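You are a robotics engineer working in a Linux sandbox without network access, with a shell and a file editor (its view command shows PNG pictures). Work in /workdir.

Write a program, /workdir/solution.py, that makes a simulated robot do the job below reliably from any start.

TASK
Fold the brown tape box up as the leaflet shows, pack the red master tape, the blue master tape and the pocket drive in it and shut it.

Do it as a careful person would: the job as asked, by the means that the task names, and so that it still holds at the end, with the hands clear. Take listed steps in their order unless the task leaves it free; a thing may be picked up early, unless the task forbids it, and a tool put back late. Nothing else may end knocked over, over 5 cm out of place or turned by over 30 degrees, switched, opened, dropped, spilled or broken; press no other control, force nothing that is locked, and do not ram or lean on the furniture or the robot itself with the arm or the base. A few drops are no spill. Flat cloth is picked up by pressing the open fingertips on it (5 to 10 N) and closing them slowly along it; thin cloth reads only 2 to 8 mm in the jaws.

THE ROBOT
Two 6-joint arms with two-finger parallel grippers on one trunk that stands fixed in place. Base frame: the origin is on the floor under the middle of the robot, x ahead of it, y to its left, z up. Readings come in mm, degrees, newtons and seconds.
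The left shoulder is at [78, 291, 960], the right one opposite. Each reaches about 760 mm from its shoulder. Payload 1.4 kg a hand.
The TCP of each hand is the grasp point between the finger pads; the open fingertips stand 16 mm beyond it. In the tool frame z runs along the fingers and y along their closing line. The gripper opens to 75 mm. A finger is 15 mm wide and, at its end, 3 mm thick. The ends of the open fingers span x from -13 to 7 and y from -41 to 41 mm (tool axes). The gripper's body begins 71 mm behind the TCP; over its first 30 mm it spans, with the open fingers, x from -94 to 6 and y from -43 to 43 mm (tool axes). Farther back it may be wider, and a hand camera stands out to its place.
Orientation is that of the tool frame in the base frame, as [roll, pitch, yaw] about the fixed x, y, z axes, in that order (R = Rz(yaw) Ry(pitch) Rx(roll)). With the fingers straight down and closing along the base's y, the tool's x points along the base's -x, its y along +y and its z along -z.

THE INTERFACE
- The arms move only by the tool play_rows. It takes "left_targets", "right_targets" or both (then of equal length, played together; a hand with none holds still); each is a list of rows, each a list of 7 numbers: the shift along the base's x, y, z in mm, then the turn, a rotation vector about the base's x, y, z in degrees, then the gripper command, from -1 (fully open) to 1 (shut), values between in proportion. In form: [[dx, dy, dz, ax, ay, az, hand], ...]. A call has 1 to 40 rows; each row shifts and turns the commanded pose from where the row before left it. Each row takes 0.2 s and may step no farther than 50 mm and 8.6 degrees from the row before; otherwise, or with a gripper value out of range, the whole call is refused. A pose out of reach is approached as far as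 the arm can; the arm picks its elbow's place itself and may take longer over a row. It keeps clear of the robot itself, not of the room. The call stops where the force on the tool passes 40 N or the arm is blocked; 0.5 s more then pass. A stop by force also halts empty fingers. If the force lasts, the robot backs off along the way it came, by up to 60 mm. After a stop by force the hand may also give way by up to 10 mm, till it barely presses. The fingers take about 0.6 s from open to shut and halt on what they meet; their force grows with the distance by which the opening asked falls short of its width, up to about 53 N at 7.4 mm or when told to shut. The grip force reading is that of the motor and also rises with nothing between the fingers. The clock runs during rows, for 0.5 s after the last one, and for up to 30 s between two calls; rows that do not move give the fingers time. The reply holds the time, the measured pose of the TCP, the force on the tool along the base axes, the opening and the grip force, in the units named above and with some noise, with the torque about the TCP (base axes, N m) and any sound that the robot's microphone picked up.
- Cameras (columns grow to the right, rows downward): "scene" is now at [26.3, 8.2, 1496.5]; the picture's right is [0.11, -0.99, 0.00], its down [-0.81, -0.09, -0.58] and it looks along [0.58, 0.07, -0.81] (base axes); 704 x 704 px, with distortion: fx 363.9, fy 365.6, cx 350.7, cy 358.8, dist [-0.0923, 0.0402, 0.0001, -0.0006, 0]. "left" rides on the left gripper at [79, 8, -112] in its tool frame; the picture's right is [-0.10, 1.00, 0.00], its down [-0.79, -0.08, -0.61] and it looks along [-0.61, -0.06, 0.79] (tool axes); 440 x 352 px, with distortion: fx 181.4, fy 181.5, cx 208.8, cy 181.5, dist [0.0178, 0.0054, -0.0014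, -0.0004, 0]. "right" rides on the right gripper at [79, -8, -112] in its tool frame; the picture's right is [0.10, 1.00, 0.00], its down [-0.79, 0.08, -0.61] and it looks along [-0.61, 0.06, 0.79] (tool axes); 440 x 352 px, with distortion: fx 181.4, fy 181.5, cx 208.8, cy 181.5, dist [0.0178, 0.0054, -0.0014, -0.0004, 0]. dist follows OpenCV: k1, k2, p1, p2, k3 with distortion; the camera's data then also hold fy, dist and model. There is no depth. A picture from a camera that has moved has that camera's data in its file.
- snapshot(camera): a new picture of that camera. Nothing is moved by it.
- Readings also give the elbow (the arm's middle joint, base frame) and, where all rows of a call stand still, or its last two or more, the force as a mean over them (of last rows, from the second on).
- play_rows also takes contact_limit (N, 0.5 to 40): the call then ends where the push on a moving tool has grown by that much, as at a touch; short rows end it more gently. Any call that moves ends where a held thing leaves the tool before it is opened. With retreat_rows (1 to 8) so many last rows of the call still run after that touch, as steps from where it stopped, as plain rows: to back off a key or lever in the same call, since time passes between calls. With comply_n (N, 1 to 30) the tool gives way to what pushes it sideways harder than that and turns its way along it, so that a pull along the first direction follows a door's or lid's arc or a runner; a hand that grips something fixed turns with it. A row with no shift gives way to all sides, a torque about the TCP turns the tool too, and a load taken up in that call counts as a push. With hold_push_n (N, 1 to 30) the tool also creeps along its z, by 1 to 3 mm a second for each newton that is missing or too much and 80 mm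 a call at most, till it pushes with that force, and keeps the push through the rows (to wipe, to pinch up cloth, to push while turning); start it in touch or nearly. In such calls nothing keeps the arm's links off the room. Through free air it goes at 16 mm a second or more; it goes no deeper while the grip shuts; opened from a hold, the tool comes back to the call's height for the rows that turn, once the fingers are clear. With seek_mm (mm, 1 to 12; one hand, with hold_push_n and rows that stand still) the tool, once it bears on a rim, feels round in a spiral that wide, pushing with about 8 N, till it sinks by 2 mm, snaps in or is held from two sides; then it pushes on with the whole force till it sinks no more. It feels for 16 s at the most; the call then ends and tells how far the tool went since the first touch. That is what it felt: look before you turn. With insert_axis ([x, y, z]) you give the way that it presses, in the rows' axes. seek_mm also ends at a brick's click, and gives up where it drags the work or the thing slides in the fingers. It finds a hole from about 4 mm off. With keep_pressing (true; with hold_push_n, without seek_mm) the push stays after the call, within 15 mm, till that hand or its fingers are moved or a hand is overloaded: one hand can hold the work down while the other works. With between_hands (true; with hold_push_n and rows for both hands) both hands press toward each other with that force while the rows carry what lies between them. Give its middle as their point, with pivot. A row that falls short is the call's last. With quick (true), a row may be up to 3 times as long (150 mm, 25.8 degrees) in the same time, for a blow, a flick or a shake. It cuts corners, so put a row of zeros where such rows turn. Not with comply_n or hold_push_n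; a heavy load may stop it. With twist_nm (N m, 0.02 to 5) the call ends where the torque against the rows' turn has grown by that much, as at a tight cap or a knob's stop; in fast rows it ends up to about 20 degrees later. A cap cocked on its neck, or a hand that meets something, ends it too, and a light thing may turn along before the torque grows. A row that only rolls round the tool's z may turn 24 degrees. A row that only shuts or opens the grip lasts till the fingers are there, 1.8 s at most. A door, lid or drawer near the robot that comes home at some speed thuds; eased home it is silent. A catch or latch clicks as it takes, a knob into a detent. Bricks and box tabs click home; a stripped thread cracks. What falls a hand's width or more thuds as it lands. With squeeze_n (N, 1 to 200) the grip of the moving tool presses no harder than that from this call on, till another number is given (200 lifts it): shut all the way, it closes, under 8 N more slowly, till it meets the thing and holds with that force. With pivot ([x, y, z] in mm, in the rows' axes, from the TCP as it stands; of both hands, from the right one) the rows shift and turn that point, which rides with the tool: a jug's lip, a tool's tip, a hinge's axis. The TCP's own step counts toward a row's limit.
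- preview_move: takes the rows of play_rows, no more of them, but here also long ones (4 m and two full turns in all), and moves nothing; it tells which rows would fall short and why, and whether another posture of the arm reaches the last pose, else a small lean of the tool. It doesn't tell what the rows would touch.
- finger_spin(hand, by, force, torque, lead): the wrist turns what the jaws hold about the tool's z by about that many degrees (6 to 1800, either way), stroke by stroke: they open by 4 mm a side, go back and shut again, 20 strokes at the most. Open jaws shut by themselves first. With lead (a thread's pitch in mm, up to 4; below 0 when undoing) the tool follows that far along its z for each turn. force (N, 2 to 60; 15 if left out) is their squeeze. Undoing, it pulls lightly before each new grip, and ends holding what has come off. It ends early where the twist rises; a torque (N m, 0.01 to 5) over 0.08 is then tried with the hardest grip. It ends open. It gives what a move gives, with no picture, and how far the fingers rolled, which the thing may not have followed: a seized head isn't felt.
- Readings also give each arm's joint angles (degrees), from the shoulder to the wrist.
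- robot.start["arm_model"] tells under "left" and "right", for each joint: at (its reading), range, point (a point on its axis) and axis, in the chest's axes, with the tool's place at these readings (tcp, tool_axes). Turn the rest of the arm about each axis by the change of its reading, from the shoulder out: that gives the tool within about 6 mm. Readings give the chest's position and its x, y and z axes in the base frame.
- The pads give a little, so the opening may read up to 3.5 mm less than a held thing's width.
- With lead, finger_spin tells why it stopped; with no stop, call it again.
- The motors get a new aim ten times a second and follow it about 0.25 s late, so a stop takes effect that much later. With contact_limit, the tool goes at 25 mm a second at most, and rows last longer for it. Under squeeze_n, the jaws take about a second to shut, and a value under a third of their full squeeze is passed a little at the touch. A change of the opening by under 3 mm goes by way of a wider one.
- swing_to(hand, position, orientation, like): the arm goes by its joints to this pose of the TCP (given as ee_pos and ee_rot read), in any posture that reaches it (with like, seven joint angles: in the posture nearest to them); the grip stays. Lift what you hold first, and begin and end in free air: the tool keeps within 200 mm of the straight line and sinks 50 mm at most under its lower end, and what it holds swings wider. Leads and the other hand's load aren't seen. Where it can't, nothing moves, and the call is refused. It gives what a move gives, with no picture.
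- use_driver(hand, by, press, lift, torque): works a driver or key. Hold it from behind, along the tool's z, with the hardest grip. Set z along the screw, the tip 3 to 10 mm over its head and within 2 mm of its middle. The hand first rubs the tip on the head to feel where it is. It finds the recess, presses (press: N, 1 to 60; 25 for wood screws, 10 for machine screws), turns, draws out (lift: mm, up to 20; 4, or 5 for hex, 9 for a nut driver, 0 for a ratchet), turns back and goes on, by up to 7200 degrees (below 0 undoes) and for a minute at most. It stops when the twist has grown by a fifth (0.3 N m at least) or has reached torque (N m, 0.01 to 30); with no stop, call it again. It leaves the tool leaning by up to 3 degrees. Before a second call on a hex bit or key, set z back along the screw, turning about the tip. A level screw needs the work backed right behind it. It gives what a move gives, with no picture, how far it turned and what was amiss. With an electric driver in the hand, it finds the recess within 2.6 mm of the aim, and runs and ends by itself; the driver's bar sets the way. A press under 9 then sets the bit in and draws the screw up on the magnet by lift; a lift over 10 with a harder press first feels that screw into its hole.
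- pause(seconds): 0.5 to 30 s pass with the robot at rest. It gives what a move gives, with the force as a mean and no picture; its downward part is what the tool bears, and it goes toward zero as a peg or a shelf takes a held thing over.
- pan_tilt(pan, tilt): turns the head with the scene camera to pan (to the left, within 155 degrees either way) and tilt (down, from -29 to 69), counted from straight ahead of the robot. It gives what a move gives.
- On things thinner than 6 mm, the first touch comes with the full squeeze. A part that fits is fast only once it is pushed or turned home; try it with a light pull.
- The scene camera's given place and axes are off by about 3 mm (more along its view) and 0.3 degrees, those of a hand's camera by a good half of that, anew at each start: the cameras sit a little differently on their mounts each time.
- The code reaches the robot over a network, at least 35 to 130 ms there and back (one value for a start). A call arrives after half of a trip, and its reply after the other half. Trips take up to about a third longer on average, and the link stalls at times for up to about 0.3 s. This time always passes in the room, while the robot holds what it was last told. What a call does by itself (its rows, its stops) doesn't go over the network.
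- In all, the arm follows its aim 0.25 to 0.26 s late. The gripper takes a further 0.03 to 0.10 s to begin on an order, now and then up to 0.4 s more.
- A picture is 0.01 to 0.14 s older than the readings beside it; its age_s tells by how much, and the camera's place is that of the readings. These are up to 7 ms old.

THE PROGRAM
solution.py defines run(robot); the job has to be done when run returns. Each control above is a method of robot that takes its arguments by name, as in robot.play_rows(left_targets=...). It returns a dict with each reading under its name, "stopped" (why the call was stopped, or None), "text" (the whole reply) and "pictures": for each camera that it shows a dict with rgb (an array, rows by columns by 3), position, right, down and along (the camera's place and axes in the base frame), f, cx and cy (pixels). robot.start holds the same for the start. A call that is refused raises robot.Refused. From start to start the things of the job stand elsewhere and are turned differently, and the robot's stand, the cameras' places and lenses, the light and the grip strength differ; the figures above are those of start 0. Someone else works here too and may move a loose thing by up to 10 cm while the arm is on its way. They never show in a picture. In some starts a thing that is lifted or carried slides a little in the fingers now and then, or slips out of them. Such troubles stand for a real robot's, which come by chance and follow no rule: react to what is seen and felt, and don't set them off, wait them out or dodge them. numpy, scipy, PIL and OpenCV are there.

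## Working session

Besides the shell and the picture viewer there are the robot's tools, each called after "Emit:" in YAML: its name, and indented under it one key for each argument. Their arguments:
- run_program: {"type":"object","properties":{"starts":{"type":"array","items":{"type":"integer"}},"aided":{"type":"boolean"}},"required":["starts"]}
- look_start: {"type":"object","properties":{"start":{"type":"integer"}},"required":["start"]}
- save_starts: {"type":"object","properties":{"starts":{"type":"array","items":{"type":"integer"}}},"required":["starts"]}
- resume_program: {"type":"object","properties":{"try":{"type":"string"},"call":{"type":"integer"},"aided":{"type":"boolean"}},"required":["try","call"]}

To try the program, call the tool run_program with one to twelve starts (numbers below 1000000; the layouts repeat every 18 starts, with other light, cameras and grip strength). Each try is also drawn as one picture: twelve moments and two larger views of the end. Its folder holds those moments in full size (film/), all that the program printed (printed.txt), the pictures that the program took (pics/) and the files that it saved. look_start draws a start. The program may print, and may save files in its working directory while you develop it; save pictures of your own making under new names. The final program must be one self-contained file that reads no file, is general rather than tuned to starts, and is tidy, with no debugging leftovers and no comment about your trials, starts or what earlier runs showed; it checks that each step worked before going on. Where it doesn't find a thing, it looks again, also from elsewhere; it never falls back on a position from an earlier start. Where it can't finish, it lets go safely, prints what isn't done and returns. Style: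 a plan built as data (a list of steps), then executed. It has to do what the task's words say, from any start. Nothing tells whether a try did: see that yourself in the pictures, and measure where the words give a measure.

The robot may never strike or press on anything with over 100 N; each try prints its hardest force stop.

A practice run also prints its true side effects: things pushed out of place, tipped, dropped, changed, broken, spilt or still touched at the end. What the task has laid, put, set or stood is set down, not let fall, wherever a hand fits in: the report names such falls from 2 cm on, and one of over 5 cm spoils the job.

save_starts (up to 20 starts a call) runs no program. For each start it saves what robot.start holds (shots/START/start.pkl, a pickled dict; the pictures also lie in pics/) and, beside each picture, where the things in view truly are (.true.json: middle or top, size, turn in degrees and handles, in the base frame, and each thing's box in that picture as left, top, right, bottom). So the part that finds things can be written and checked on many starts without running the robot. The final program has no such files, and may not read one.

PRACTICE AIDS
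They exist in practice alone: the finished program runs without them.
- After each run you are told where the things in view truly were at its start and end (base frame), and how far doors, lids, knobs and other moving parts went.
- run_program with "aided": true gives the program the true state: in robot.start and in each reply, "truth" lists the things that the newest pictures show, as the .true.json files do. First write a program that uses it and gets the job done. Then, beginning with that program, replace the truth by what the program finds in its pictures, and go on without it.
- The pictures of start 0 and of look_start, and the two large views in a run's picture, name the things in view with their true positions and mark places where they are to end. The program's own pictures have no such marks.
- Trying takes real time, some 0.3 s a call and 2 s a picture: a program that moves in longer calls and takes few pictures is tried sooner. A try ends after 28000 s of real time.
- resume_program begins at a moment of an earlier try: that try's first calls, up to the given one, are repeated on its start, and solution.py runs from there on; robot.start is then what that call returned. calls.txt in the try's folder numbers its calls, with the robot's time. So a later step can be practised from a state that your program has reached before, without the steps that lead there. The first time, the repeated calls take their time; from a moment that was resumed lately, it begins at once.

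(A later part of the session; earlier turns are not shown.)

```bash
cd /workdir; for s in 4 14 12; do echo "--- $s"; cut -c1-190 runs/046_start$s/log.txt; done
```

```text
--- 4
#0 ===== find the box and the things t=0 box(394,42,1)13/0 
#3 desk 257.5
#16 ===== put the things aside t=25 
#16 ===== fold up one side t=25 
#24   lift from 0 S9: w 66>62 (63) want 35 box(391,41,0)12/0 nS=38
#30 look l  near side 14 0.99 0.87 s1 n92 d[1.6 2.  1. ] nS:7/14
#33   lift from 14 S12: w 70>53 (61) want 62 box(392,41,0)13/0 nS=22
#39 look l  near side 16 0.99 0.94 s2 n90 d[2.2 2.6 0.1] nS:16/22
#42   lift from 16 S10: w 66>51 (58) want 61 box(397,43,0)13/0 nS=57
#51   lift from 26 S15: w 65>49 (55) want 73 box(401,45,0)14/0 nS=63
#57 look l  near side 31 0.96 0.96 s2 n88 d[2.5 2.3 0.2] nS:31/34
#60   lift from 31 S9: w 60>41 (48) want 80 box(399,45,0)14/0 nS=95
#69   lift from 49 S12: w 52>27 (34) want 106 nS=117
#70   over 21 22.2 nS=126
#74 look s  near side 70 0.89 0.42 s0 n103 d[4.2 1.7 0.4] nS:78/70
#78   over 26 26.5 nS=139 nFE=-9 nBE=-9
#82 look s  near side 81 0.93 0.88 s6 n109 d[13.1  3.8 -0. ] nS:89/81
#84 ===== fold up the other side t=149 nS=81 nFE=0 nBE=0
#93 look s  overview  0.93 0.93 s2 n305 d[10.5  1.6  2.7] 
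#101   lift from 1 S9: w 62>54 (61) want 36 box(399,124,0)5/0 fS=7
#105 look s  far side 9 0.92 0.95 s6 n177 d[13.9  1.9  0.4] 
#110   lift from 9 S12: w 66>51 (59) want 57 box(398,124,0)5/0 
#114 look s  far side 8 0.92 0.97 s8 n175 d[13.2  1.9  0.4] fS:-6/8
#119   lift from 8 S10: w 64>50 (58) want 55 fS=10
#123 look s  far side 12 0.92 0.97 s8 n174 d[14.3  1.9  0.4] 
#128   lift from 9 S15: w 67>50 (60) want 57 box(391,123,0)5/0 fS=18
#132 look s  far side 18 0.92 0.97 s3 n177 d[13.9  0.8 -0.3] fS:4/18
#137   lift from 17 S9: w 62>48 (54) want 66 box(381,123,0)4/0 fS=44
#141 look s  far side 20 0.94 0.98 s3 n177 d[13.7  1.3  0.2] fS:2/20
#143 look l  far side 16 1.00 0.97 s1 n85 d[0.7 0.2 0.1] fS:16/20
#146   lift from 16 S12: w 65>50 (57) want 65 box(376,123,0)4/0 fS=62
#150 look s  far side 30 0.94 0.99 s4 n176 d[13.1  1.  -0. ] fS:17/30
#155   lift from 27 S10: w 62>43 (49) want 79 box(367,122,0)3/0 fS=65
#159 look s  far side 34 0.95 0.98 s2 n180 d[12.7  1.   0.2] fS:12/34
#164   lift from 31 S15: w 56>38 (46) want 84 box(366,122,0)3/0 fS=95
#168 look s  far side 48 0.94 0.99 s9 n171 d[12.3  1.   0.3] 
#173   lift from 49 S9: w 52>25 (34) want 109 box(365,122,0)3/0 fS=120
#174   over 22 22.0 fS=125
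#178 look s  far side 69 0.89 0.93 s6 n166 d[12.5  1.2  0.3] 
#182   over 24 25.1 box(363,123,0)2/0 fS=140 fFE=-10 fBE=-10
#186 look s  far side 82 0.87 0.93 s5 n168 d[12.1  0.8  0.5] fS:91/82
#188 ===== fold in the ears t=337 fS=82 fFE=0 fBE=0
#197 look s  overview  0.93 0.96 s2 n299 d[11.4  1.9  2. ] 
#207   ear -4 2.2 box(395,129,0)6/0 fS=90 fBE=146
#214   ear -4 2.0 box(396,129,1)6/0 nS=90 nBE=145 fS=82 fBE=83
#221   ear 14 2.0 box(396,129,2)6/1 nS=81 nBE=82 fS=89 fFE=143
#228   ear -4 2.1 box(395,129,3)6/1 nS=89 nFE=146 BW=-2 fS=82 fFE=82
#230 ===== roll and lock the front wall t=454 box(395,129,1)6/0 nS=82 nFE=83
#237 lifted l want [-64 -96  56] is [-61 -97  55] F [-2  2  0] w2 box(395,123,21)6/9 nFE=90 BW=0 
#238 under r want [ -10 -188    6] is [ -11 -189    3] F [ 0 -1  0] w0 box(389,128,21)8/9 nFE=88 
#247 square l want [-35  45   1] is [-40  46   3] F [-3 -1 22] w58 box(388,131,0)9/0 nS=92 nFE=82 FW=5 WT=3 IW=2 
#248 lift r want [ -10 -164   62] is [  -6 -159   69] F [ 3 -3 -2] w0 nFE=88 FW=40 WT=9 IW=8 
#249 up r want [-10 -97  94] is [ -7 -91 100] F [-2 -2  0] w62 FW=89 WT=7 IW=6 fS=80 fFE=89 
#250 f[0. 0.] r want [-10 -79  93] is [ -7 -73  94] F [-1 -4  2] w62 nFE=90 FW=91 WT=18 IW=13 fFE=92 
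#251 f[-0. -0.] r want [-10 -67  86] is [ -7 -63  86] F [ 1 -1  3] w62 WT=34 fFE=95 
#252 f[-1. -1.] r want [-10 -58  74] is [ -9 -59  74] F [-2 -1  6] w62 WT=43 IW=20 fFE=96 
#253 f[-1. -1.] r want [-10 -53  63] is [ -9 -55  57] F [0 1 5] w62 IW=48 fS=81 
#254 f[-0. -0.] r want [-10 -52  51] is [ -9 -54  50] F [-1 -1  5] w62 WT=38 IW=64 fFE=95 
#256 f[0. 0.] r want [ -10 -102   39] is [ -16 -115   15] F [1 1 1] w50 FW=73 WT=21 IW=50 fFE=86 
#257 f[0. 3.] r want [ -10 -102   39] is [ -17 -118   17] F [-2 -1  0] w50 FW=69 IW=52 
#258 f[0. 6.] r want [ -10 -102   39] is [ -18 -119   21] F [-1 -1  0] w50 IW=49 
#259 f[0. 8.] r want [ -10 -102   32] is [ -17 -118   20] F [ 2  0 -1] w46 IW=48 
#260 f[0. 8.] r want [ -10 -102   32] is [ -17 -118   20] F [0 0 0] w46  
#261 f[0. 8.] r want [ -10 -102   32] is [ -17 -118   20] F [0 0 0] w46  
#262 f[0. 8.] r want [ -10 -102   25] is [ -17 -118   19] F [1 0 2] w40  
#263 f[0. 8.] r want [ -10 -100   19] is [ -16 -114   19] F [ 0 -1  1] w32 FW=72 WT=19 
#264 f[0. 8.] r want [ -10 -100   15] is [ -13 -112   26] F [-3 -2  2] w23 FW=74 WT=15 IW=34 
#267   resync left [0.0, -0.21, -0.24, 0.25, -0.1, 0.0] None
#269   resync right [0.1, 0.13, -0.29, 0.26, -0.1, 0.0] None
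#269 TROUBLE a move was stopped: stopped in row 1 (right hand): the held thing left the tool; the commanded pose is now the measured one box(390,146,0)9/0 nS=82 nFE=82 FW=50 IW=36 fFE=82
#270   resync left [-0.1, -0.35, -0.18, 0.14, 0.0, 0.1] None
#271   resync right [0.0, 0.22, 0.14, 0.04, 0.0, 0.0] None
#274 look s  overview  0.79 0.89 s1 n300 d[13.8  3.   2.4] 
#277 look l    0.83 0.93 s1 n91 d[-0.6 -0.1 -0.1] FW:9/50 WT:0/16 IW:0/36
#286 look r    0.60 0.88 s1 n155 d[3.7 2.4 0.3] 
#290 lifted l want [-64 -96  56] is [-62 -96  55] F [-3  1  0] w2 box(399,126,18)6/8 nFE=90 FW=43 
#291 under r want [ -10 -188    6] is [ -12 -190    4] F [0 0 1] w0  
#295 look l    0.66 0.94 s3 n105 d[0.8 3.5 0.4] FW:4/43
#297 square l want [-35  45   1] is [-42  48   2] F [-4  0 24] w58 box(400,128,0)6/0 nS=91 nFE=88 
#298 lift r want [ -10 -164   62] is [  -9 -153   75] F [-3 -1 -1] w0  
#299 up r want [-10 -97  94] is [ -9 -86 100] F [-1 -1  1] w62 FW=47 WT=17 IW=40 
#300 f[0. 0.] r want [-10 -79  93] is [ -9 -65  99] F [ 0 -2  2] w62 FW=57 WT=22 IW=50 
#301 f[-1. -1.] r want [-10 -79  93] is [ -9 -67  95] F [-3 -1  2] w62 FW=53 IW=54 
#302 f[-2. -1.] r want [-10 -67  86] is [-10 -81  67] F [-1 -2  1] w62 FW=29 WT=25 IW=61 
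#303 f[-1.  1.] r want [-10 -67  86] is [ -9 -74  72] F [ 4 -2  4] w62 FW=35 WT=28 IW=66 
#304 f[-0.  3.] r want [-10 -67  86] is [-10 -67  80] F [-2 -4  4] w62 FW=45 
#305 f[0. 4.] r want [-10 -58  74] is [ -9 -67  71] F [-3 -5  3] w62 FW=42 
#306 f[1. 4.] r want [-10 -53  63] is [ -8 -66  63] F [-2 -5  4] w62 FW=41 IW=69 
#307 f[2. 4.] r want [-10 -52  51] is [ -9 -63  55] F [-1 -4  5] w62 WT=32 IW=76 
#308 f[3. 3.] r want [-10 -52  51] is [ -8 -61  54] F [ 3 -2  6] w62 WT=34 IW=80 
#310 f[0. 0.] r want [ -10 -102   39] is [  -8 -147   19] F [ 0 -6  3] w49 nFE=83 FW=-0 WT=31 IW=77 
#311 f[0. 3.] r want [ -10 -102   39] is [  -7 -146   23] F [ 6 -2  3] w50 FW=4 IW=75 
#312 f[0. 5.] r want [ -10 -102   39] is [  -7 -146   25] F [ 3 -3  1] w50 FW=5 
#313 f[0. 7.] r want [ -10 -102   32] is [  -8 -146   24] F [ 4 -4  2] w46  
#314 f[0. 8.] r want [ -10 -102   32] is [  -8 -146   24] F [ 2 -3  2] w46 box(400,129,0)6/0  
#315 f[0. 8.] r want [ -10 -102   25] is [  -8 -144   24] F [ 2 -4  5] w40 WT=35 IW=79 
#316 f[0. 8.] r want [ -10 -100   19] is [  -8 -142   24] F [ 2 -5  4] w32 WT=38 IW=84 
#317 f[0. 7.] r want [ -10 -100   15] is [  -8 -141   24] F [ 2 -5  3] w23 WT=39 IW=89 
#318 f[0. 6.] r want [ -10 -100   15] is [  -8 -142   22] F [ 1 -5  3] w23  
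#319 shut r want [ -10 -100   14] is [  -8 -150   22] F [ 3 -5  7] w2 box(400,130,0)6/0 FW=-0 WT=28 IW=74 
#320 off r want [-10 -95  84] is [  -6 -106   81] F [-1 -1 -1] w26 nFE=88 FW=41 WT=22 IW=53 
#325 look s  overview  0.74 0.70 s3 n401 d[ 20.5 -49.6  -0.4] 
#325 END box(399,143,0)6/0 nS=82
#325 wall 959 sim 593.5
--- 14
#0 ===== find the box and the things t=0 box(331,69,0)7/0 
#3 desk 210.0
#16 ===== put the things aside t=26 
#19 item r red tape 0.69 [ 359. -171.  115.] [-0.3 -4.   1. ]
#21 grasp r want [  -4 -237    6] is [  -6 -237    5] F [1 0 3] w57  
#24 put r want [  29 -301    6] is [  28 -302    4] F [0 0 1] w57  
#28 ===== fold up one side t=49 
#36   lift from 0 S9: w 71>60 (68) want 35 box(331,68,0)7/0 
#45   lift from 0 S12: w 69>60 (66) want 35 box(330,68,0)7/0 fS=37
#56   resync left [0.0, -0.36, -0.34, 0.4, 0.0, 0.1] None
#57   resync right [0.29, 0.43, -0.5, 0.31, 0.26, 0.28] None
#57   stopped stopped in row 8 (left hand): the force on the too box(324,68,0)6/0 fS=16
#62 look l  far side 13 0.97 0.94 s1 n92 d[ 2.3 -3.9  0.5] fS:13/16
#67   resync left [0.0, -0.38, -0.25, 0.23, 0.2, 0.0] None
#68   resync right [0.18, 0.26, -0.38, 0.22, 0.0, 0.08] None
#68   stopped stopped in row 14 (left hand): the force on the to box(319,68,0)6/0 
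#76   lift from 14 S9: w 66>49 (58) want 62 box(315,68,0)6/0 
#85   lift from 15 S12: w 59>52 (55) want 64 box(309,68,0)5/0 fS=47
#96   resync left [0.1, -0.32, -0.3, 0.22, -0.0, -0.0] None
#97   resync right [-0.1, 0.1, -0.14, 0.03, 0.1, 0.0] None
#97   stopped stopped in row 17 (left hand): the force on the to box(295,68,0)4/0 fS=22
#102 look l  far side 19 0.81 0.84 s2 n91 d[ 1.6 -4.7 -0.1] fS:19/22
#105   lift from 19 S15: w 65>48 (55) want 68 box(291,68,0)3/0 fS=65
#114   lift from 30 S9: w 61>40 (48) want 83 box(292,68,0)3/0 fS=96
#123   lift from 49 S12: w 60>29 (37) want 109 fS=120
#124   over 21 21.1 fS=132
#132   over 25 25.8 box(293,68,0)3/0 fS=141 fFE=-13 fBE=-13
#138 ===== fold up the other side t=241 fS=83 fFE=1 fBE=1
#155   lift from 2 S9: w 64>53 (61) want 37 box(394,128,0)6/0 
#164   lift from 1 S12: w 65>55 (62) want 36 box(391,128,0)6/0 nS=12
#173   lift from 11 S10: w 64>50 (57) want 59 box(393,129,0)6/0 nS=47
#182   lift from 18 S15: w 64>46 (55) want 68 box(398,131,0)7/0 nS=24
#191   lift from 22 S9: w 62>45 (52) want 73 box(405,133,0)8/0 nS=61
#197 look l  near side 26 0.79 0.94 s4 n85 d[ 1.9 -4.4 -0.2] nS:26/29
#200   lift from 26 S12: w 62>43 (50) want 77 box(404,134,0)8/0 nS=90
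#206 look l  near side 46 0.87 0.96 s10 n87 d[ 6.8 -5.  -0.4] nS:35/46
#210   resync left [0.1, -0.41, -0.31, 0.32, 0.0, 0.0] None
#211   resync right [0.21, 0.38, -0.38, 0.04, 0.3, 0.2] None
#211   stopped stopped in row 4 (left hand): the force on the too nS=46
#220   resync left [0.1, -0.42, -0.22, 0.24, 0.0, 0.0] None
#221   resync right [0.09, 0.17, -0.39, 0.21, 0.0, 0.09] None
#221   stopped stopped in row 4 (left hand): the force on the too box(404,135,0)8/0 
#229   lift from 43 S9: w 56>22 (30) want 109 box(401,134,0)8/0 nS=120
#230   over 19 17.9 nS=126
#234 look s  near side 69 0.77 0.34 s0 n110 d[ 5.2 -4.1 -0. ] 
#238   over 24 24.7 box(400,134,0)8/0 nS=138 nFE=-6 nBE=-6
#242 look s  near side 80 0.82 0.84 s4 n136 d[14.  -3.2 -0.1] nS:71/80
#244 ===== fold in the ears t=425 nS=80 nFE=-0 nBE=-0
#254   ear -4 1.8 box(400,134,3)8/1 FW=-5 fS=89 IW=3 fBE=145
#261   ear -4 1.8 box(399,134,1)8/1 nS=89 FW=-3 nBE=146 fS=83 fBE=82
#268   resync left [0.1, 0.21, 0.18, -0.09, 0.1, 0.0] None
#271   resync right [-0.1, -0.52, -0.02, -0.05, 0.0, -0.0] None
#271 TROUBLE a move was stopped: row 3 (row 3: the arm would meet the other arm; short by 8.0 mm and 0.0 degrees) box(398,111,0)7/0 nS=80 FW=0 nBE=83 IW=0
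#272   resync left [0.0, 0.5, -0.78, 0.48, -0.1, 0.0] None
#273   resync right [-0.1, -0.3, -0.25, 0.25, 0.0, 0.0] None
#276 look s  overview  0.93 0.86 s1 n302 d[ 9.8 -4.6  1.4] 
#285 look s  overview  0.93 0.87 s1 n304 d[10.  -3.9  1.2] 
#295   ear 14 1.9 box(393,130,1)6/0 fS=89 fFE=144
#302   ear -4 2.0 box(392,129,2)6/1 nS=89 nFE=145 fS=83 fFE=82
#304 ===== roll and lock the front wall t=576 box(392,130,1)6/0 nS=81 nFE=82
#311 lifted l want [-64 -95  56] is [-63 -95  55] F [-1  1 -1] w2 box(391,126,19)6/8 nFE=90 
#312 under r want [ -10 -188    6] is [  -9 -193    5] F [ 0 -3 -1] w0 box(389,128,19)7/8  
#318 square l want [-35  45   1] is [-44  49   0] F [-2  0 24] w57 box(386,133,0)7/0 nS=90 FW=5 nFE=82 WT=3 IW=2 
#319 lift r want [ -10 -164   62] is [  -9 -161   69] F [ 0 -2 -1] w0 FW=41 nFE=86 WT=9 IW=8 
#320 up r want [-10 -97  94] is [-10 -90 101] F [-2 -2  1] w62 FW=90 nFE=90 fS=81 fFE=91 
#321 f[0. 0.] r want [-10 -79  93] is [ -9 -73  93] F [-4 -6  3] w62 WT=25 IW=13 fFE=93 
#322 f[-0. -0.] r want [-10 -67  86] is [-10 -62  82] F [-1 -2  4] w62 WT=44 fFE=96 
#323 f[-1.  0.] r want [-10 -58  74] is [ -9 -59  70] F [-3 -1  4] w62 WT=57 fS=82 IW=16 fFE=98 
#324 f[-1.  1.] r want [-10 -53  63] is [ -9 -57  54] F [-1  0  3] w62 WT=78 fS=87 fFE=96 
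#325 f[-0.  2.] r want [-10 -52  51] is [ -9 -56  45] F [-3 -3  3] w62 WT=92 fS=90 fFE=94 
#327 f[0. 0.] r want [ -10 -102   39] is [ -14 -110   10] F [2 3 1] w54 FW=82 WT=73 fS=86 IW=27 fFE=89 
#328 f[0. 4.] r want [ -10 -102   39] is [ -15 -110   11] F [ 7  4 -2] w54 WT=67 IW=34 
#329 f[0. 8.] r want [ -10 -102   39] is [ -15 -110   12] F [-2 -1 -5] w54 box(386,133,1)7/0  
#330 f[0. 8.] r want [ -10 -102   32] is [ -15 -110   11] F [ 1 -1 -5] w49 box(386,133,0)7/0 FW=80 WT=20 fS=84 IW=86 
#331 f[0. 8.] r want [ -10 -102   32] is [ -15 -111   11] F [ 0 -1 -3] w49  
#332 f[0. 8.] r want [ -10 -102   32] is [ -15 -111   11] F [ 2  0 -3] w49 IW=87 
#333 f[0. 8.] r want [ -10 -102   25] is [ -15 -110   11] F [ 6  3 -3] w47 FW=79 WT=10 IW=98 
#334 f[0. 8.] r want [ -10 -102   25] is [ -15 -111   10] F [ 2  1 -2] w47  
#335 f[0. 8.] r want [ -10 -102   25] is [ -15 -111   10] F [ 2  1 -3] w47  
#336 f[0. 8.] r want [ -10 -100   19] is [ -14 -109    9] F [-3 -3 -3] w47 FW=76 
#337 f[0. 8.] r want [ -10 -100   19] is [ -15 -108   10] F [ 0  0 -3] w47  
#338 f[0. 8.] r want [ -10 -100   19] is [ -15 -108   10] F [ 0 -1 -2] w47  
#339 f[0. 8.] r want [ -10 -100   15] is [ -14 -103   10] F [ 5  4 -4] w47 fFE=87 
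#340 shut r want [ -10 -100   14] is [-14 -98   8] F [1 2 0] w47 FW=74 WT=11 
#341 off r want [-10 -95  84] is [-14 -91  52] F [ -7  -1 -10] w47 box(386,136,21)7/12 FW=60 nFE=88 BW=13 fFE=84 
#344   resync left [0.1, -0.27, -0.31, 0.28, 0.0, 0.0] None
#345 TROUBLE it found no way there; nothing moved box(386,142,0)7/0 nS=81 FW=51 nFE=82 BW=0 WT=27 IW=58 fFE=82
#346   resync left [0.0, -0.31, -0.35, 0.27, 0.0, 0.0] None
#346 TROUBLE it found no way there; nothing moved 
#347   resync left [-0.0, -0.27, -0.29, 0.25, 0.0, 0.1] None
#347 TROUBLE it found no way there; nothing moved 
#348   resync left [0.0, -0.32, -0.32, 0.24, 0.0, -0.1] None
#348 robot.swing_to(hand=hand, position=tcp.tolist(), like=np.insert(q, 2, 0).tolist(),
                   ~~~~~~~~~~~~~~~~~~~^^^^^^^^^^^^^^^^^^^^^^^^^^^^^^^^^^^^^^^^^^^^^^^^^^^^^^^^^^^^^^^^^^^^
                                       orientation=Rotation.from_matrix(axes).as_euler("xyz", degrees=True).tolist())
                                       ^^^^^^^^^^^^^^^^^^^^^^^^^^^^^^^^^^^^^^^^^^^^^^^^^^^^^^^^^^^^^^^^^^^^^^^^^^^^^^
  File "solution.py", line 1501, in f
    t0=time.time(); o=getattr(s._r,n)(**k); o['wall']=time.time()-t0; s.log.append((n,k,{a:b for a,b in o.items() if a!='pictures'})); s.see(o); return o
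                      ~~~~~~~~~~~~~~~^^^^^
    return self._answer()
           ~~~~~~~~~~~~^^
Refused: it found no way there; nothing moved

#348 END 
#348 wall 1003 sim 633.6
--- 12
#0 ===== find the box and the things t=0 box(363,146,0)-14/0 
#3 desk 205.0
#16 ===== put the things aside t=25 
#16 ===== fold up one side t=25 
#24   lift from 0 S9: w 65>55 (62) want 35 box(364,146,0)-13/0 fS=5
#33   lift from 5 S12: w 65>53 (59) want 52 box(358,148,0)-14/0 fS=44
#44   resync left [0.1, -0.47, -0.38, 0.35, 0.0, -0.0] None
#45   resync right [0.23, 0.22, -0.29, 0.06, 0.17, 0.13] None
#45   stopped stopped in row 10 (left hand): the force on the to box(350,151,0)-15/0 fS=20
#55   resync left [0.0, -0.47, -0.17, 0.14, 0.0, 0.0] None
#56   resync right [0.2, 0.37, -0.4, 0.22, 0.0, 0.1] None
#56   stopped stopped in row 4 (left hand): the force on the too box(349,151,0)-15/0 
#64   lift from 19 S9: w 66>49 (56) want 68 box(343,153,0)-16/0 fS=59
#75   resync left [0.0, -0.25, -0.29, 0.34, 0.1, 0.0] None
#76   resync right [0.0, -0.01, -0.12, 0.04, 0.0, -0.1] None
#76   stopped stopped in row 23 (left hand): the arm was blocked box(329,158,0)-17/0 fS=30
#84   lift from 29 S10: w 57>43 (48) want 81 box(314,162,0)-18/0 fS=61
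#88 look s  far side 32 0.99 0.97 s12 n63 d[16.5 -2.2  0.7] fS:46/32
#90 look l  far side 27 0.91 0.82 s2 n90 d[-1.   0.5  0.1] fS:27/32
#98   lift from 30 S15: w 64>42 (50) want 84 box(315,162,0)-18/0 fS=95
#107   lift from 50 S9: w 55>26 (34) want 109 box(317,161,0)-18/0 fS=123
#108   over 22 21.4 fS=132
#114 look l  far side 74 0.78 0.29 s0 n83 d[0.8 3.  0.3] 
#118   resync left [0.1, -0.25, -0.36, 0.32, 0.0, 0.0] None
#119   resync right [0.0, 0.04, -0.19, 0.05, 0.1, 0.0] None
#119   stopped stopped in row 28 (left hand): the held thing left box(300,169,0)-20/0 fS=78
#122 look s  far side 76 0.97 0.98 s2 n55 d[14.3 -2.2  1.2] 
#129 look l  far side 77 0.88 0.57 s1 n92 d[0.2 2.1 0.5] 
#133   resync left [0.0, -0.19, -0.33, 0.33, 0.0, 0.0] None
#134   resync right [-0.1, 0.3, -0.56, 0.16, 0.0, -0.1] None
#134   stopped stopped in row 13 (left hand): the force on the to box(281,181,1)-21/0 
#137 look s  far side 78 0.94 0.82 s1 n49 d[20.7 -5.5  1.3] fS:72/78
#139 look l  far side 80 0.80 0.58 s1 n87 d[1.  0.2 0.6] 
#144 look l  far side 77 0.84 0.54 s1 n94 d[-0.1  2.4  0.5] 
#148   resync left [0.1, -0.28, -0.24, 0.33, 0.0, 0.0] None
#149   resync right [-0.2, 0.16, -0.24, -0.02, 0.0, 0.1] None
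#149   stopped stopped in row 11 (left hand): the force on the to box(265,193,1)-22/0 
#152 look s  far side 77 0.95 0.97 s2 n43 d[14.3 -4.   1. ] 
#154 look l  far side 73 0.74 0.69 s2 n87 d[-3.   1.9  0.3] fS:73/78
#159 look l  far side 74 0.72 0.62 s0 n92 d[-1.2  3.   0.3] fS:74/78
#164   resync left [0.0, -0.25, -0.26, 0.21, 0.0, 0.0] None
#165   resync right [-0.1, 0.22, -0.32, 0.1, 0.1, -0.0] None
#165   stopped row 6 (row 6: the arm would meet the robot's body; box(258,199,1)-23/0 
#170 look l  far side 74 0.70 0.62 s1 n92 d[-0.2  2.5  0.8] fS:74/78
#175   resync left [-0.0, -0.22, -0.39, 0.41, 0.0, 0.1] None
#176   resync right [0.0, 0.18, -0.31, 0.12, 0.0, -0.0] None
#176   stopped row 5 (row 5: the arm would meet the robot's body; box(249,204,0)-23/0 
#181 look l  far side 76 0.63 0.59 s1 n93 d[1.2 2.  0.1] 
#186   resync left [-0.0, -0.38, -0.2, 0.28, 0.0, -0.0] None
#187   resync right [-0.1, 0.05, -0.1, -0.05, 0.1, -0.0] None
#187   stopped row 5 (row 5: the arm would meet the robot's body; box(196,232,0)-28/0 
#190 look s FAILED far side 78 0.32 0.23 s0 n39 d[ 54.2 -26.    5.1] fS:71/78
#192 look l FAILED far side 78 0.34 0.70 s0 n79 d[-2.2  4.5  0.4] fS:71/78
#192 look l FAILED far side 78 0.35 0.69 s0 n81 d[-2.2  4.5  0.4] fS:71/78
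#192 TROUBLE the box is not where it was 
#193   resync left [0.0, -0.23, -0.36, 0.19, 0.1, 0.0] None
#194   resync right [0.1, 0.02, -0.11, -0.11, 0.0, -0.0] None
#200 look l FAILED   0.60 0.46 s0 n110 d[-1.7  3.  -0.4] 
#200 look l FAILED   0.59 0.46 s0 n109 d[-1.7  3.  -0.4] 
#200 TROUBLE the box is not where it was 
#201   resync left [-0.3, 0.25, -0.2, 0.02, 0.1, -0.2] None
#202   resync right [0.25, 0.37, -0.42, 0.16, 0.19, 0.25] None
#208 look l FAILED   0.60 0.46 s0 n108 d[-3.3  4.6 -0.4] 
#208 look l FAILED   0.58 0.46 s0 n109 d[-3.3  4.6 -0.4] 
#208 TROUBLE the box is not where it was 
#209   resync left [-0.48, 0.25, -0.33, 0.16, -0.0, -0.37] None
#210   resync right [0.2, 0.36, -0.43, 0.07, 0.15, 0.2] None
#210 END 
#210 wall 465 sim 320.1
```

```bash
cd /workdir; for i in 3 4 5 6 7 8 9; do echo "## e$i"; cut -c1-170 dev/e$i.py | head -30; done
```

```text
## e3
def main(robot):
    A=Arms(robot); D=tool([0,0,-1],[0,1,0]); rng=np.random.default_rng(1)
    b=[t for t in robot.start['truth'] if t['name']=='brown tape box'][0]; c=np.array(b['centre'])
    park={'left':[250,380,1000],'right':[250,-380,1000]}
    for h in park: A.go(h,[(park[h],D)])
    robot.snapshot(camera='scene')
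    for h in park:
        n=0
        for it in range(400):
            tgt=c+rz(b['yaw'])@[rng.uniform(-70,70),rng.uniform(-130,130),0]
            R=rz(rng.uniform(-110,110))@ry(rng.uniform(-15,40))@rx(rng.uniform(-30,30))@D
            al=R@unit([-.45,0,.89])
            if al[2]>-.6: continue
            p=tgt-al*rng.uniform(60,170)
            if p[2]<810 or not A.ok(h,[(p,R)]): continue
            A.go(h,[(p,R,rng.choice([-1,1,1,0]))],step=45,turn=8.5); robot.snapshot(camera=h); n+=1
            if n==20: break
        A.go(h,[(A.cmd[h][0]+[0,0,60],None),(park[h],D)])
## e4
def main(robot):
    A=Exp(robot)
    for h in HANDS: A.park(h)
    A.snap('scene')
    Rh=rx(-30)@DOWN
    A.to('left',[([30,70,60],Rh,0)],joint=True,say=False);A.to('left',[([30,70,8],Rh,0)],say=False);A.to('left',[([30,70,-20],Rh,0)]);A.frame()
    Rl=rz(90)@DOWN; pt=(0,-37.5,16)
    Rl=ry(5)@rx(25)@Rl
    A.to('right',[([152,-60,60],Rl,75)],pt,joint=True,say=False)
    for p in ([152,-60,10],[152,-60,-5],[143,-60,-5],[134,-60,-5]): A.to('right',[(p,Rl)],pt)
    for a in (5,10,20,30,45,60,75,90):
        r=42;A.to('right',[([91.5+r*cosd(a),-60,r*sind(a)],Rl)],pt)
        if a==30: A.snap('right')
    A.snap('right');A.snap('scene')
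    A.to('right',[([125,-60,45],Rl),([125,-60,80],Rl)],pt)
    A.r.pause(seconds=3);A.r.p(A.angles())
    A.r.pause(seconds=20);A.r.p(A.angles())
## e5
def main(robot):
    A=Exp(robot)
    for h in HANDS: A.park(h)
    A.snap('scene')
    # one-handed pinch on the near side
    def pinch(h,y,R0,tilt,w,z,s=-1,x=None):
        R=ry(-s*tilt)@R0; k=np.sign((R@Y)[0])*s
        return ([s*x,y,z],R,w),(0,-k*w/2,16)
    R0=rz(-90)@DOWN
    W,pt=pinch('left',0,R0,-8,75,40,x=76);A.to('left',[W],pt,joint=True,say=False)
    for tilt,w,z,x in ((-8,75,12,76),(-8,75,-10,76),(-6,70,-14,76),(-4,66,-14,78),(-2,62,-14,80),(0,58,-14,82),(3,54,-14,82),(8,50,-14,82),(15,45,-14,82),(15,30,-14,82),(
        W,pt=pinch('left',0,R0,tilt,w,z,x=x);A.to('left',[W],pt)
        if w in(58,45): A.snap('left')
    A.to('left',[([-80,0,70],W[1])],pt)
    Rh=rx(-30)@DOWN
    A.to('left',[([30,70,70],Rh,0)],joint=True,say=False);A.to('left',[([30,70,8],Rh,0)],say=False);A.to('left',[([30,74,-35],Rh,0)]);A.frame()
    Rl=rz(90)@DOWN; pt=(0,-37.5,16)
    Rl=ry(-8)@rx(25)@Rl
    A.to('right',[([152,-60,70],Rl,75)],pt,joint=True,say=False)
    for p in ([152,-60,10],[150,-60,-2],[135,-60,-2],[120,-60,-2],[110,-60,-2],[110,-60,8],[110,-60,18],[105,-60,28],[95,-60,35],[85,-60,35],[120,-60,35]): A.to('right',[
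    A.snap('right')
    A.to('right',[([125,-60,80],Rl)],pt)
    Rl=ry(-20)@rx(15)@rz(0)@DOWN
    A.to('right',[([125,-40,80],Rl,0),([125,-40,35],Rl,0)])
    for a in (90,110,130,150):
        A.to('right',[([91.5+42*cosd(a)+8,-40,42*sind(a)],Rl)]);A.to('right',[([125,-40,38],Rl)])
    A.snap('right')
    A.r.pause(seconds=10);A.r.p(A.angles())
## e6
import re
def main(robot):
    A=Exp(robot)
    for h in HANDS: A.park(h)
    def prev(h,way,**k):
        q=A.cq[h];P=[forward(h,q)[:2]]
        for w in way: P.append((vec(*w[0]),w[1]))
        rows=[[*map(float,b-a),*map(float,turn_of(B@A_.T)),1.] for (a,A_),(b,B) in zip(P,P[1:])]
        o=robot.preview_move(**{h+'_targets':rows});t=o['text'];m=re.search(r'row (\d+): ([^;]*); short by ([\d.]+)',t)
        return (P[int(m[1])][0].round().astype(int).tolist(),m[2][-14:],m[3]) if m else None
    for nm,R in (('D',DOWN),('rz-90',rz(-90)@DOWN),('rz-90 ry15',ry(15)@rz(-90)@DOWN),('rz-90 ry-15',ry(-15)@rz(-90)@DOWN),('ry-30',ry(-30)@DOWN),('rz-135',rz(-135)@DOWN)
        for y in (0,150):
            for z in (766,820,900):
                robot.p(nm,y,z,prev('left',[([380,y,z+50],R),([380,y,z],R)]+[([x,y,z],R) for x in range(360,90,-10)]))
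    A.to('right',[([380,-60,800],DOWN)],pt=(0,0,0),world=True,joint=True)
    for nm,R in (('D',DOWN),('rz-90',rz(-90)@DOWN),('rx-30',rx(-30)@DOWN),('rx-30rz-90',rx(-30)@rz(-90)@DOWN),('rx-50rz-90',rx(-50)@rz(-90)@DOWN)):
        robot.p(nm,prev('left',[([380,250,800],R)]+[([380,y,800],R) for y in range(200,-100,-10)]))
## e7
def main(robot):
    A=Exp(robot)
    for h in HANDS: A.park(h)
    A.snap('scene')
    R0=rz(-90)@DOWN
    def pose(s,tilt,w,z,y=20):
        R=ry(tilt)@R0
        return (vec(s,y,z)+R@Y*w/2,R,w)
    def go(way):
        A.rows('left',way,say=False);w=A.last['left_grip_width'];A.r.p('in',A.tip('left',vec(0,-w/2,16)),'out',A.tip('left',vec(0,w/2,16)),'w',w,'%.0f'%way[-1][2],'grip',
    for trial,(t0,Z0) in enumerate(((3,-18),(1,-28))):
        A.frame()
        A.to('left',[pose(72,t0,75,50)],joint=True,say=False)
        A.to('left',[pose(72,t0,75,10)],say=False)
        go([pose(72,t0,75,z) for z in(0,-8,Z0)])
        go([pose(76,t0,67,Z0)]*2)
        go([pose(79,t0,61,Z0)]*2)
        for a,s in ((3,82),(7,85),(12,87),(18,88),(26,88),(36,88),(46,88),(54,88)):
            E=vec(91.5+51.5*cosd(a)-s,51.5*sind(a)-3);w=np.linalg.norm(E)-1-(3 if a<20 else 0)
            go([pose(s-3,-atan2d(E[1],E[0]),w,Z0)])
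            if a==12:A.snap('left')
        A.snap('left')
        t=-atan2d(E[1],E[0])
        go([pose(s-6,t,75,-8)]*3)
        A.r.pause(seconds=3);A.r.p(A.angles())
        A.to('left',[pose(70,t,75,60)],say=False)
        A.snap('scene')
        if A.r.truth['right side']['now']>5:break
## e8
def main(robot):
    A=Exp(robot)
    for h in HANDS: A.park(h)
    A.snap('scene')
    R=rx(15)@DOWN
    A.to('right',[([0,-240,60],R,20)],joint=True,say=False)
    A.to('right',[([0,-240,26],R,20)],say=False);A.to('right',[([0,-240,10],R,20)],say=False,step=8)
    Rh=rx(-30)@DOWN
    A.to('left',[([0,-20,70],Rh,0)],joint=True,say=False);A.to('left',[([0,-20,12],Rh,0)],say=False);A.to('left',[([0,-14,-30],Rh,0)],step=8)
    A.to('right',[([0,-340,10],R,20),([0,-340,60],R,20)],say=False)
    A.snap('scene');A.frame()
    pt=(0,-37.5,16)
    T=A.r.truth
    def say():
        L=A.last;A.r.p(A.tip('right',vec(*pt))[1:],(A.B.T@L['right_contact_force'])[1:],'%.0f'%(A.B.T@(np.array(T['']['centre'])-A.c))[1],[T[k]['now'] for k in('front wal
    for lam in (50,35,22,10):
        R=rx(lam)@DOWN
        A.r.p('lam',lam)
        A.to('right',[([0,-216,40],R,75)],pt,say=False)
        A.to('right',[([0,-216,12],R,75)],pt,say=False,step=15)
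        A.to('right',[([0,-214,-4],R,75)],pt,step=6,say=False);say()
        for p in ([0,-196,-4],[0,-186,-4],[0,-176,-4],[0,-176,3],[0,-176,9],[0,-176,18]):
            A.to('right',[(p,R)],pt,step=6,say=False);say()
        A.to('right',[([0,-225,18],R,75)],pt,say=False);say()
        A.to('right',[([0,-225,50],R,75),([0,-180,50],R,75),([0,-180,12],R,75)],pt,say=False,step=20);A.to('right',[([0,-180,-2],R,75),([0,-180,12],R,75)],pt,say=False,st
## e9
def main(robot):
    A=Exp(robot)
    for h in HANDS: A.park(h)
    A.snap('scene')
    Rh=ry(-12)@rx(25)@rz(90)@DOWN
    A.to('right',[([-60,-10,70],Rh,0)],joint=True,say=False);A.to('right',[([-60,-10,16],Rh,0)],say=False);A.to('right',[([-62,-16,-28],Rh,0)],step=8);A.frame()
    R=ry(12)@rx(-8)@rz(-90)@DOWN; pt=(0,25,16);T=A.r.truth
    def say():
        L=A.last;A.r.p(A.tip('left',vec(*pt)),(A.B.T@L['left_contact_force']).round(),A.angles())
    def go(way,step=6): A.to('left',[([x,10,z],R) for x,z in way],pt,step=step,say=False);say()
    A.to('left',[([152,10,70],R,50)],pt,joint=True,say=False)
    go([(152,12)],20)
    for p in ([150,-7],[108,-7],[108,5],[108,12],[106,22],[102,32]): go([p])
    A.snap('left')
    go([(140,32)])
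    if T['right side']['now']<2: return
    go([(145,22)],20)
    for x,z in ((105,33),(88,36),(70,36),(55,30),(48,20),(44,8)):
        go([(x,z)],10)
        go([(x+30,min(z+25,40)),(130,36)],20)
    A.r.pause(seconds=10);A.r.p(A.angles())
    A.r.pause(seconds=30);A.r.p(A.angles())
    A.snap('left')
```

```bash
cd /workdir; ls runs | head -30 | tr '\n' ' '; for d in runs/00[89]* runs/01[0-2]*; do echo "## $d"; (cat $d/log.txt 2>/dev/null || cat $d/printed.txt) | cut -c1-150 | head -24; done
```

```text
002_start17 003_start17 004_start14 005_start14 006_start14 007_start14 008_start14 009_start14 010_start14 011_start14 012_start14 013_start14 014_start14 015_start14 016_start14 017_start14 018_start14 019_start14 020_start14 021_start14 022_start14 023_start14 024_start14 025_start0 025_start1 025_start14 025_start2 026_start14 027_start14 028_start14 ## runs/008_start14
#7 l [-76.   0.  12.] tip [-48.6  17.9  57.1] F [0 1 1] w 75.1 box[0 0 1]/7/0  
#8 l [-76.   0. -10.] tip [-48.6  17.9  57.1] F [0 0 1] w 75.1 box[0 0 1]/7/0  
#9 l [-76.   0. -14.] tip [-47.8  19.2  53.1] F [0 0 1] w 69.9 box[0 0 1]/7/0  
#10 l [-78.   0. -14.] tip [-49.   18.7  52.9] F [-1  0  1] w 65.9 box[0 0 1]/7/0  
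#11 l [-80.   0. -14.] tip [-50.9  18.4  53.4] F [-1  1  0] w 61.8 box[0 0 1]/7/0  
#12 l [-82.   0. -14.] tip [-52.8  18.2  52.9] F [-1  0  0] w 58.2 box[0 0 1]/7/0  
#14 l [-82.   0. -14.] tip [-51.9  17.8  53.5] F [0 1 0] w 54.1 box[0 0 1]/7/0  
#15 l [-82.   0. -14.] tip [-52.2  17.9  53.6] F [ 0  1 -1] w 50.2 box[0 0 1]/7/0  
#16 l [-82.   0. -14.] tip [-51.4  17.   53. ] F [-2  1  0] w 44.9 box[0 0 1]/7/0  
#18 l [-82.   0. -14.] tip [-51.6  15.9  53.1] F [-1  1 -1] w 30.3 box[0 0 1]/7/0  
#19 l [-82.   0. -14.] tip [-52.8  15.   52.9] F [-1  1  1] w 15.2 box[0 0 1]/7/0  
#20 l [-82.   0. -14.] tip [-52.3  14.1  53.7] F [0 1 1] w 4.1 box[0 0 1]/7/0  
#21 l [-82.   0. -14.] tip [-49.7  16.5  52.2] F [ 2 -2  0] w 30.0 box[0 0 1]/7/0  
#22 l [-80.   0.  70.] tip [-47.8  17.6 135.1] F [ 0  0 -1] w 30.0 box[0 0 1]/7/0  
#25 l [ 30.  74. -35.] tip [62.5 87.3 32.7] F [ 0 -2  0] w 0.0 box[0 0 1]/7/0  
#27 r [152. -60.  10.] tip [153.2 -59.6  17.5] F [ 0 -1  5] w 75.0 box[0 0 1]/7/0  
#28 r [150. -60.  -2.] tip [153.7 -59.3  17.4] F [-1 -2 10] w 75.0 box[0 0 1]/7/0  
#29 r [135. -60.  -2.] tip [151.3 -59.5  20.7] F [ 4 -1  7] w 74.9 box[0 0 1]/7/0  
#30 r [120. -60.  -2.] tip [149.5 -59.   24.5] F [ 2 -2  7] w 74.8 box[0 0 1]/7/0  
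#31 r [110. -60.  -2.] tip [143.8 -55.9  27.1] F [3 0 4] w 74.8 box[-3  2  1]/7/0  
#32 r [110. -60.   8.] tip [134.9 -56.   25.2] F [3 0 2] w 74.9 box[-7  3  1]/7/0  
#33 r [110. -60.  18.] tip [121.1 -59.3  22. ] F [2 1 1] w 74.9 box[-9  2  1]/6/0  
#34 r [105. -60.  28.] tip [107.9 -62.6  26.1] F [ 2  1 -1] w 75.0 box[-9  2  1]/6/0  
#35 r [ 95. -60.  35.] tip [ 98.5 -62.3  33.6] F [ 2  1 -1] w 75.0 box[-9  2  1]/6/0  
## runs/009_start14
#5 [-110, 0, -10] 14 left hand would fall short: row 12, 13, 14 (row 12: the arm would meet the robot's body; short by 35.0 mm and 6.0 degrees; no cle
#6 [-110, 0, -10] 14 left hand would fall short: row 12, 13, 14 (row 12: the arm would meet the robot's body; short by 8.0 mm and 1.0 degrees; no clea
#6 relaxed left [ 0.1  0.  -0.3] 25 deg [71. 75. 24. 51. 91. 73.]
#7 [250, -300, 800] 16 every row is in reach
#8 [100, 0, 800] 10 left hand would fall short: row 9, 10 (row 9: the arm would meet the robot's body; short by 46.0 mm and 0.0 degrees; no clear post
#9 [700, 300, 800] 11 every row is in reach
#10 r [350. -60. 850.] tip [   2.  -133.9  101.3] F [-2 -1  0] w 75.0 box[0 0 1]/7/0  
#11 [350, 0, 850] 12 left hand would fall short: row 10, 11, 12 (row 10: the arm would meet the other arm; short by 32.0 mm and 0.0 degrees; no clear 
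#11 wall 10.098570823669434 snap 0
## runs/010_start14
#5 D 0 766 ([160, 0, 766], "e robot's body", '11.0')
#6 D 0 820 ([160, 0, 820], "e robot's body", '11.0')
#7 D 0 900 ([380, 0, 950], ' the shoulder)', '11.0')
#8 D 150 766 ([160, 150, 766], "e robot's body", '11.0')
#9 D 150 820 ([160, 150, 820], "e robot's body", '11.0')
#10 D 150 900 None
#11 rz-90 0 766 ([220, 0, 766], "e robot's body", '7.0')
#12 rz-90 0 820 ([210, 0, 820], "e robot's body", '10.0')
#13 rz-90 0 900 ([380, 0, 950], ' the shoulder)', '7.0')
#14 rz-90 150 766 ([220, 150, 766], "e robot's body", '7.0')
#15 rz-90 150 820 ([210, 150, 820], "e robot's body", '10.0')
#16 rz-90 150 900 None
#17 rz-90 ry15 0 766 ([200, 0, 766], "e robot's body", '11.0')
#18 rz-90 ry15 0 820 ([380, 0, 870], ' the shoulder)', '19.0')
#19 rz-90 ry15 0 900 ([380, 0, 950], ' the shoulder)', '96.0')
#20 rz-90 ry15 150 766 ([200, 150, 766], "e robot's body", '11.0')
#21 rz-90 ry15 150 820 ([200, 150, 820], "e robot's body", '7.0')
#22 rz-90 ry15 150 900 ([380, 150, 950], ' the shoulder)', '21.0')
#23 rz-90 ry-15 0 766 ([240, 0, 766], "e robot's body", '4.0')
#24 rz-90 ry-15 0 820 ([230, 0, 820], "e robot's body", '10.0')
#25 rz-90 ry-15 0 900 None
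#26 rz-90 ry-15 150 766 ([240, 150, 766], "e robot's body", '4.0')
#27 rz-90 ry-15 150 820 ([230, 150, 820], "e robot's body", '10.0')
#28 rz-90 ry-15 150 900 ([110, 150, 900], "e robot's body", '8.0')
## runs/011_start14
#7 l [111.4  20.    7.4] tip [111.   17.9  11.8] F [0 0 1] w 75.1 box[0 0 1]/7/0  
#7    in [73.5 17.9 14.2] out [148.5  17.9   9.4] grip 0.0
#8 l [111.4  20.  -16.6] tip [111.6  18.8  -1.3] F [-2  1  6] w 74.9 box[0 0 1]/7/0  
#8    in [74.2 18.7  1.1] out [149.   18.9  -3.6] grip 0.1
#9 l [109.4  20.  -16.3] tip [113.8  17.5  -1. ] F [0 0 6] w 66.6 box[0 0 1]/7/0  
#9    in [80.5 17.3  0.9] out [147.   17.6  -2.9] grip 0.1
#11 l [110.4  20.  -13.3] tip [113.3  16.6   1.6] F [ 0 -1  7] w 62.7 box[0 0 1]/7/0  
#11    in [81.9 16.7  0.7] out [144.6  16.5   2.6] grip 0.1
#12 l [111.1  20.  -11.1] tip [112.6  17.1   3.7] F [-2  0  7] w 60.5 box[1 0 1]/7/0  
#12    in [82.5 17.1  0.7] out [142.7  17.2   6.8] grip 0.2
#13 l [111.6  20.   -8.9] tip [112.   18.3   6.4] F [ 0 -1  7] w 57.7 box[1 0 1]/7/0  
#13    in [83.6 18.2  1.3] out [140.4  18.4  11.4] grip 0.0
#14 l [111.1  20.   -6. ] tip [112.2  18.7  10.1] F [-1 -1  9] w 56.1 box[2 0 1]/7/0  
#14    in [85.4 18.9  2.1] out [139.1  18.6  18.2] grip 0.0
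#15 l [110.1  20.   -2.8] tip [111.5  18.   14.6] F [-3  0 10] w 55.2 box[3 0 1]/7/0  
#15    in [86.4 18.4  3.1] out [136.6  17.6  26.1] grip 0.1
#16 l [108.6  20.    0.1] tip [112.5  17.4  18.9] F [-2  0  7] w 53.8 box[ 7 -1  1]/7/0  
#16    in [90.1 17.7  3.9] out [134.8  17.   33.9] grip 0.1
#17 l [106.8  20.    2.7] tip [114.1  15.8  22.2] F [-4  0  9] w 51.1 box[11 -1  1]/7/0  
#17    in [95.5 15.9  4.7] out [132.7  15.8  39.7] grip 0.1
#18 l [104.6  20.    5. ] tip [116.8  13.5  26.3] F [ 1 -1  6] w 50.6 box[12 -1  1]/7/0  
#18    in [101.5  12.6   6.1] out [132.1  14.4  46.4] grip 0.1
#20 l [112.7  20.   14.2] tip [124.8  14.5  36.3] F [0 0 5] w 74.6 box[12 -1  1]/7/0  
#20    in [102.8  13.5   6.2] out [146.7  15.6  66.5] grip 0.0
## runs/012_start14
#8 in [72.2 17.8 -0.1] out [146.8  18.1  -3.4] w 74.6 75 grip 0.0 F [-1  0  8] box[0 0 1]/7/0 
#9 in [77.4 17.1 -0.2] out [144.3  17.4  -2.9] w 66.9 67 grip 2.1 F [-1  1  4] box[0 0 1]/7/0 
#10 in [81.9 16.5 -0. ] out [143.1  16.7  -2.4] w 61.2 61 grip 0.3 F [ 0 -1  7] box[-1 -1  1]/7/0 rs=1
#11 in [83.5 15.1 -0. ] out [141.1  15.1   0.4] w 57.6 57 grip 2.6 F [ 1 -1  8] box[-2 -1  1]/7/0 rs=4
#12 in [86.2 15.7  0.7] out [139.8  15.9   4.6] w 53.7 54 grip 0.0 F [ 1 -1 10] box[-3 -1  1]/7/0 rs=1
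#13 in [86.8 16.7  0.6] out [137.9  16.6   8.1] w 51.6 51 grip 0.1 F [ 1 -1  9] box[-2 -1  1]/7/0 rs=1
#15 in [88.5 17.2  1.3] out [136.5  17.1  13.5] w 49.5 50 grip 0.0 F [-2  0 10] box[-1 -1  1]/7/0 rs=1
#16 in [88.3 16.9  2.4] out [136.7  16.5  22.4] w 52.4 52 grip 0.0 F [-3 -1 10] box[-1 -1  1]/7/0 rs=1
#17 in [89.9 17.1  3.2] out [134.   16.2  32. ] w 52.7 52 grip 0.1 F [-3  1  8] box[ 1 -1  1]/7/0 rs=1
#18 in [95.2 14.9  5. ] out [131.3  15.3  40.3] w 50.4 51 grip 0.0 F [-2  1  7] box[ 6 -2  1]/6/0 rs=1
#19 in [99.3 12.3  6.1] out [129.1  14.   46.4] w 50.2 50 grip 0.0 F [-2  0  8] box[ 6 -1  1]/6/0 rs=1
#21 in [95.8 12.6  6.3] out [141.2  14.6  65.7] w 74.8 75 grip 0.0 F [ 2 -1  2] box[ 4 -1  1]/7/0 rs=1
#22 box[ 4 -1  1]/7/0 rs=1
#27 in [72.6 17.9 -1.4] out [147.5  17.8  -1.9] w 74.9 75 grip 0.0 F [ 0  0 11] box[0 0 1]/7/0 rs=1
#28 in [76.  17.7 -1.4] out [144.   17.4  -1.9] w 68.0 67 grip 4.4 F [ 0  0 12] box[1 0 1]/7/0 rs=1
#29 in [80.5 17.  -1.5] out [142.1  16.7  -1.8] w 61.6 61 grip 4.8 F [ 0  1 10] box[-1  0  1]/7/0 rs=1
#30 in [84.  16.1 -1.2] out [141.2  15.9  -0.6] w 57.2 57 grip 1.3 F [ 0 -1 12] box[-2 -1  1]/7/0 rs=1
#31 in [86.3 16.7 -0.6] out [140.1  16.7   3.3] w 53.9 54 grip 0.1 F [ 0 -2 13] box[-2 -1  1]/7/0 rs=1
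#32 in [86.9 17.  -0.2] out [137.6  16.8   7.3] w 51.2 51 grip 0.0 F [-2 -1 14] box[-2 -1  1]/7/0 rs=1
#34 in [87.4 17.2  0.4] out [135.9  16.7  12.8] w 50.1 50 grip 0.1 F [-2 -1 14] box[-1 -1  1]/7/0 rs=1
#35 in [89.1 17.2  1. ] out [137.6  16.3  21.6] w 52.7 52 grip 0.1 F [-4  0 13] box[ 1 -1  1]/7/0 rs=1
#36 in [94.4 15.8  2.3] out [136.6  14.8  31.6] w 51.4 52 grip 0.1 F [-6  0 14] box[ 6 -2  1]/7/0 rs=1
#37 in [104.1   9.5   4.3] out [139.   10.9  41.8] w 51.3 51 grip 0.0 F [1 1 6] box[12 -2  1]/6/0 rs=1
#38 in [105.    8.4   5.1] out [133.2  10.7  46.3] w 50.0 50 grip 0.1 F [-1 -1  9] box[12 -2  1]/6/0 
```

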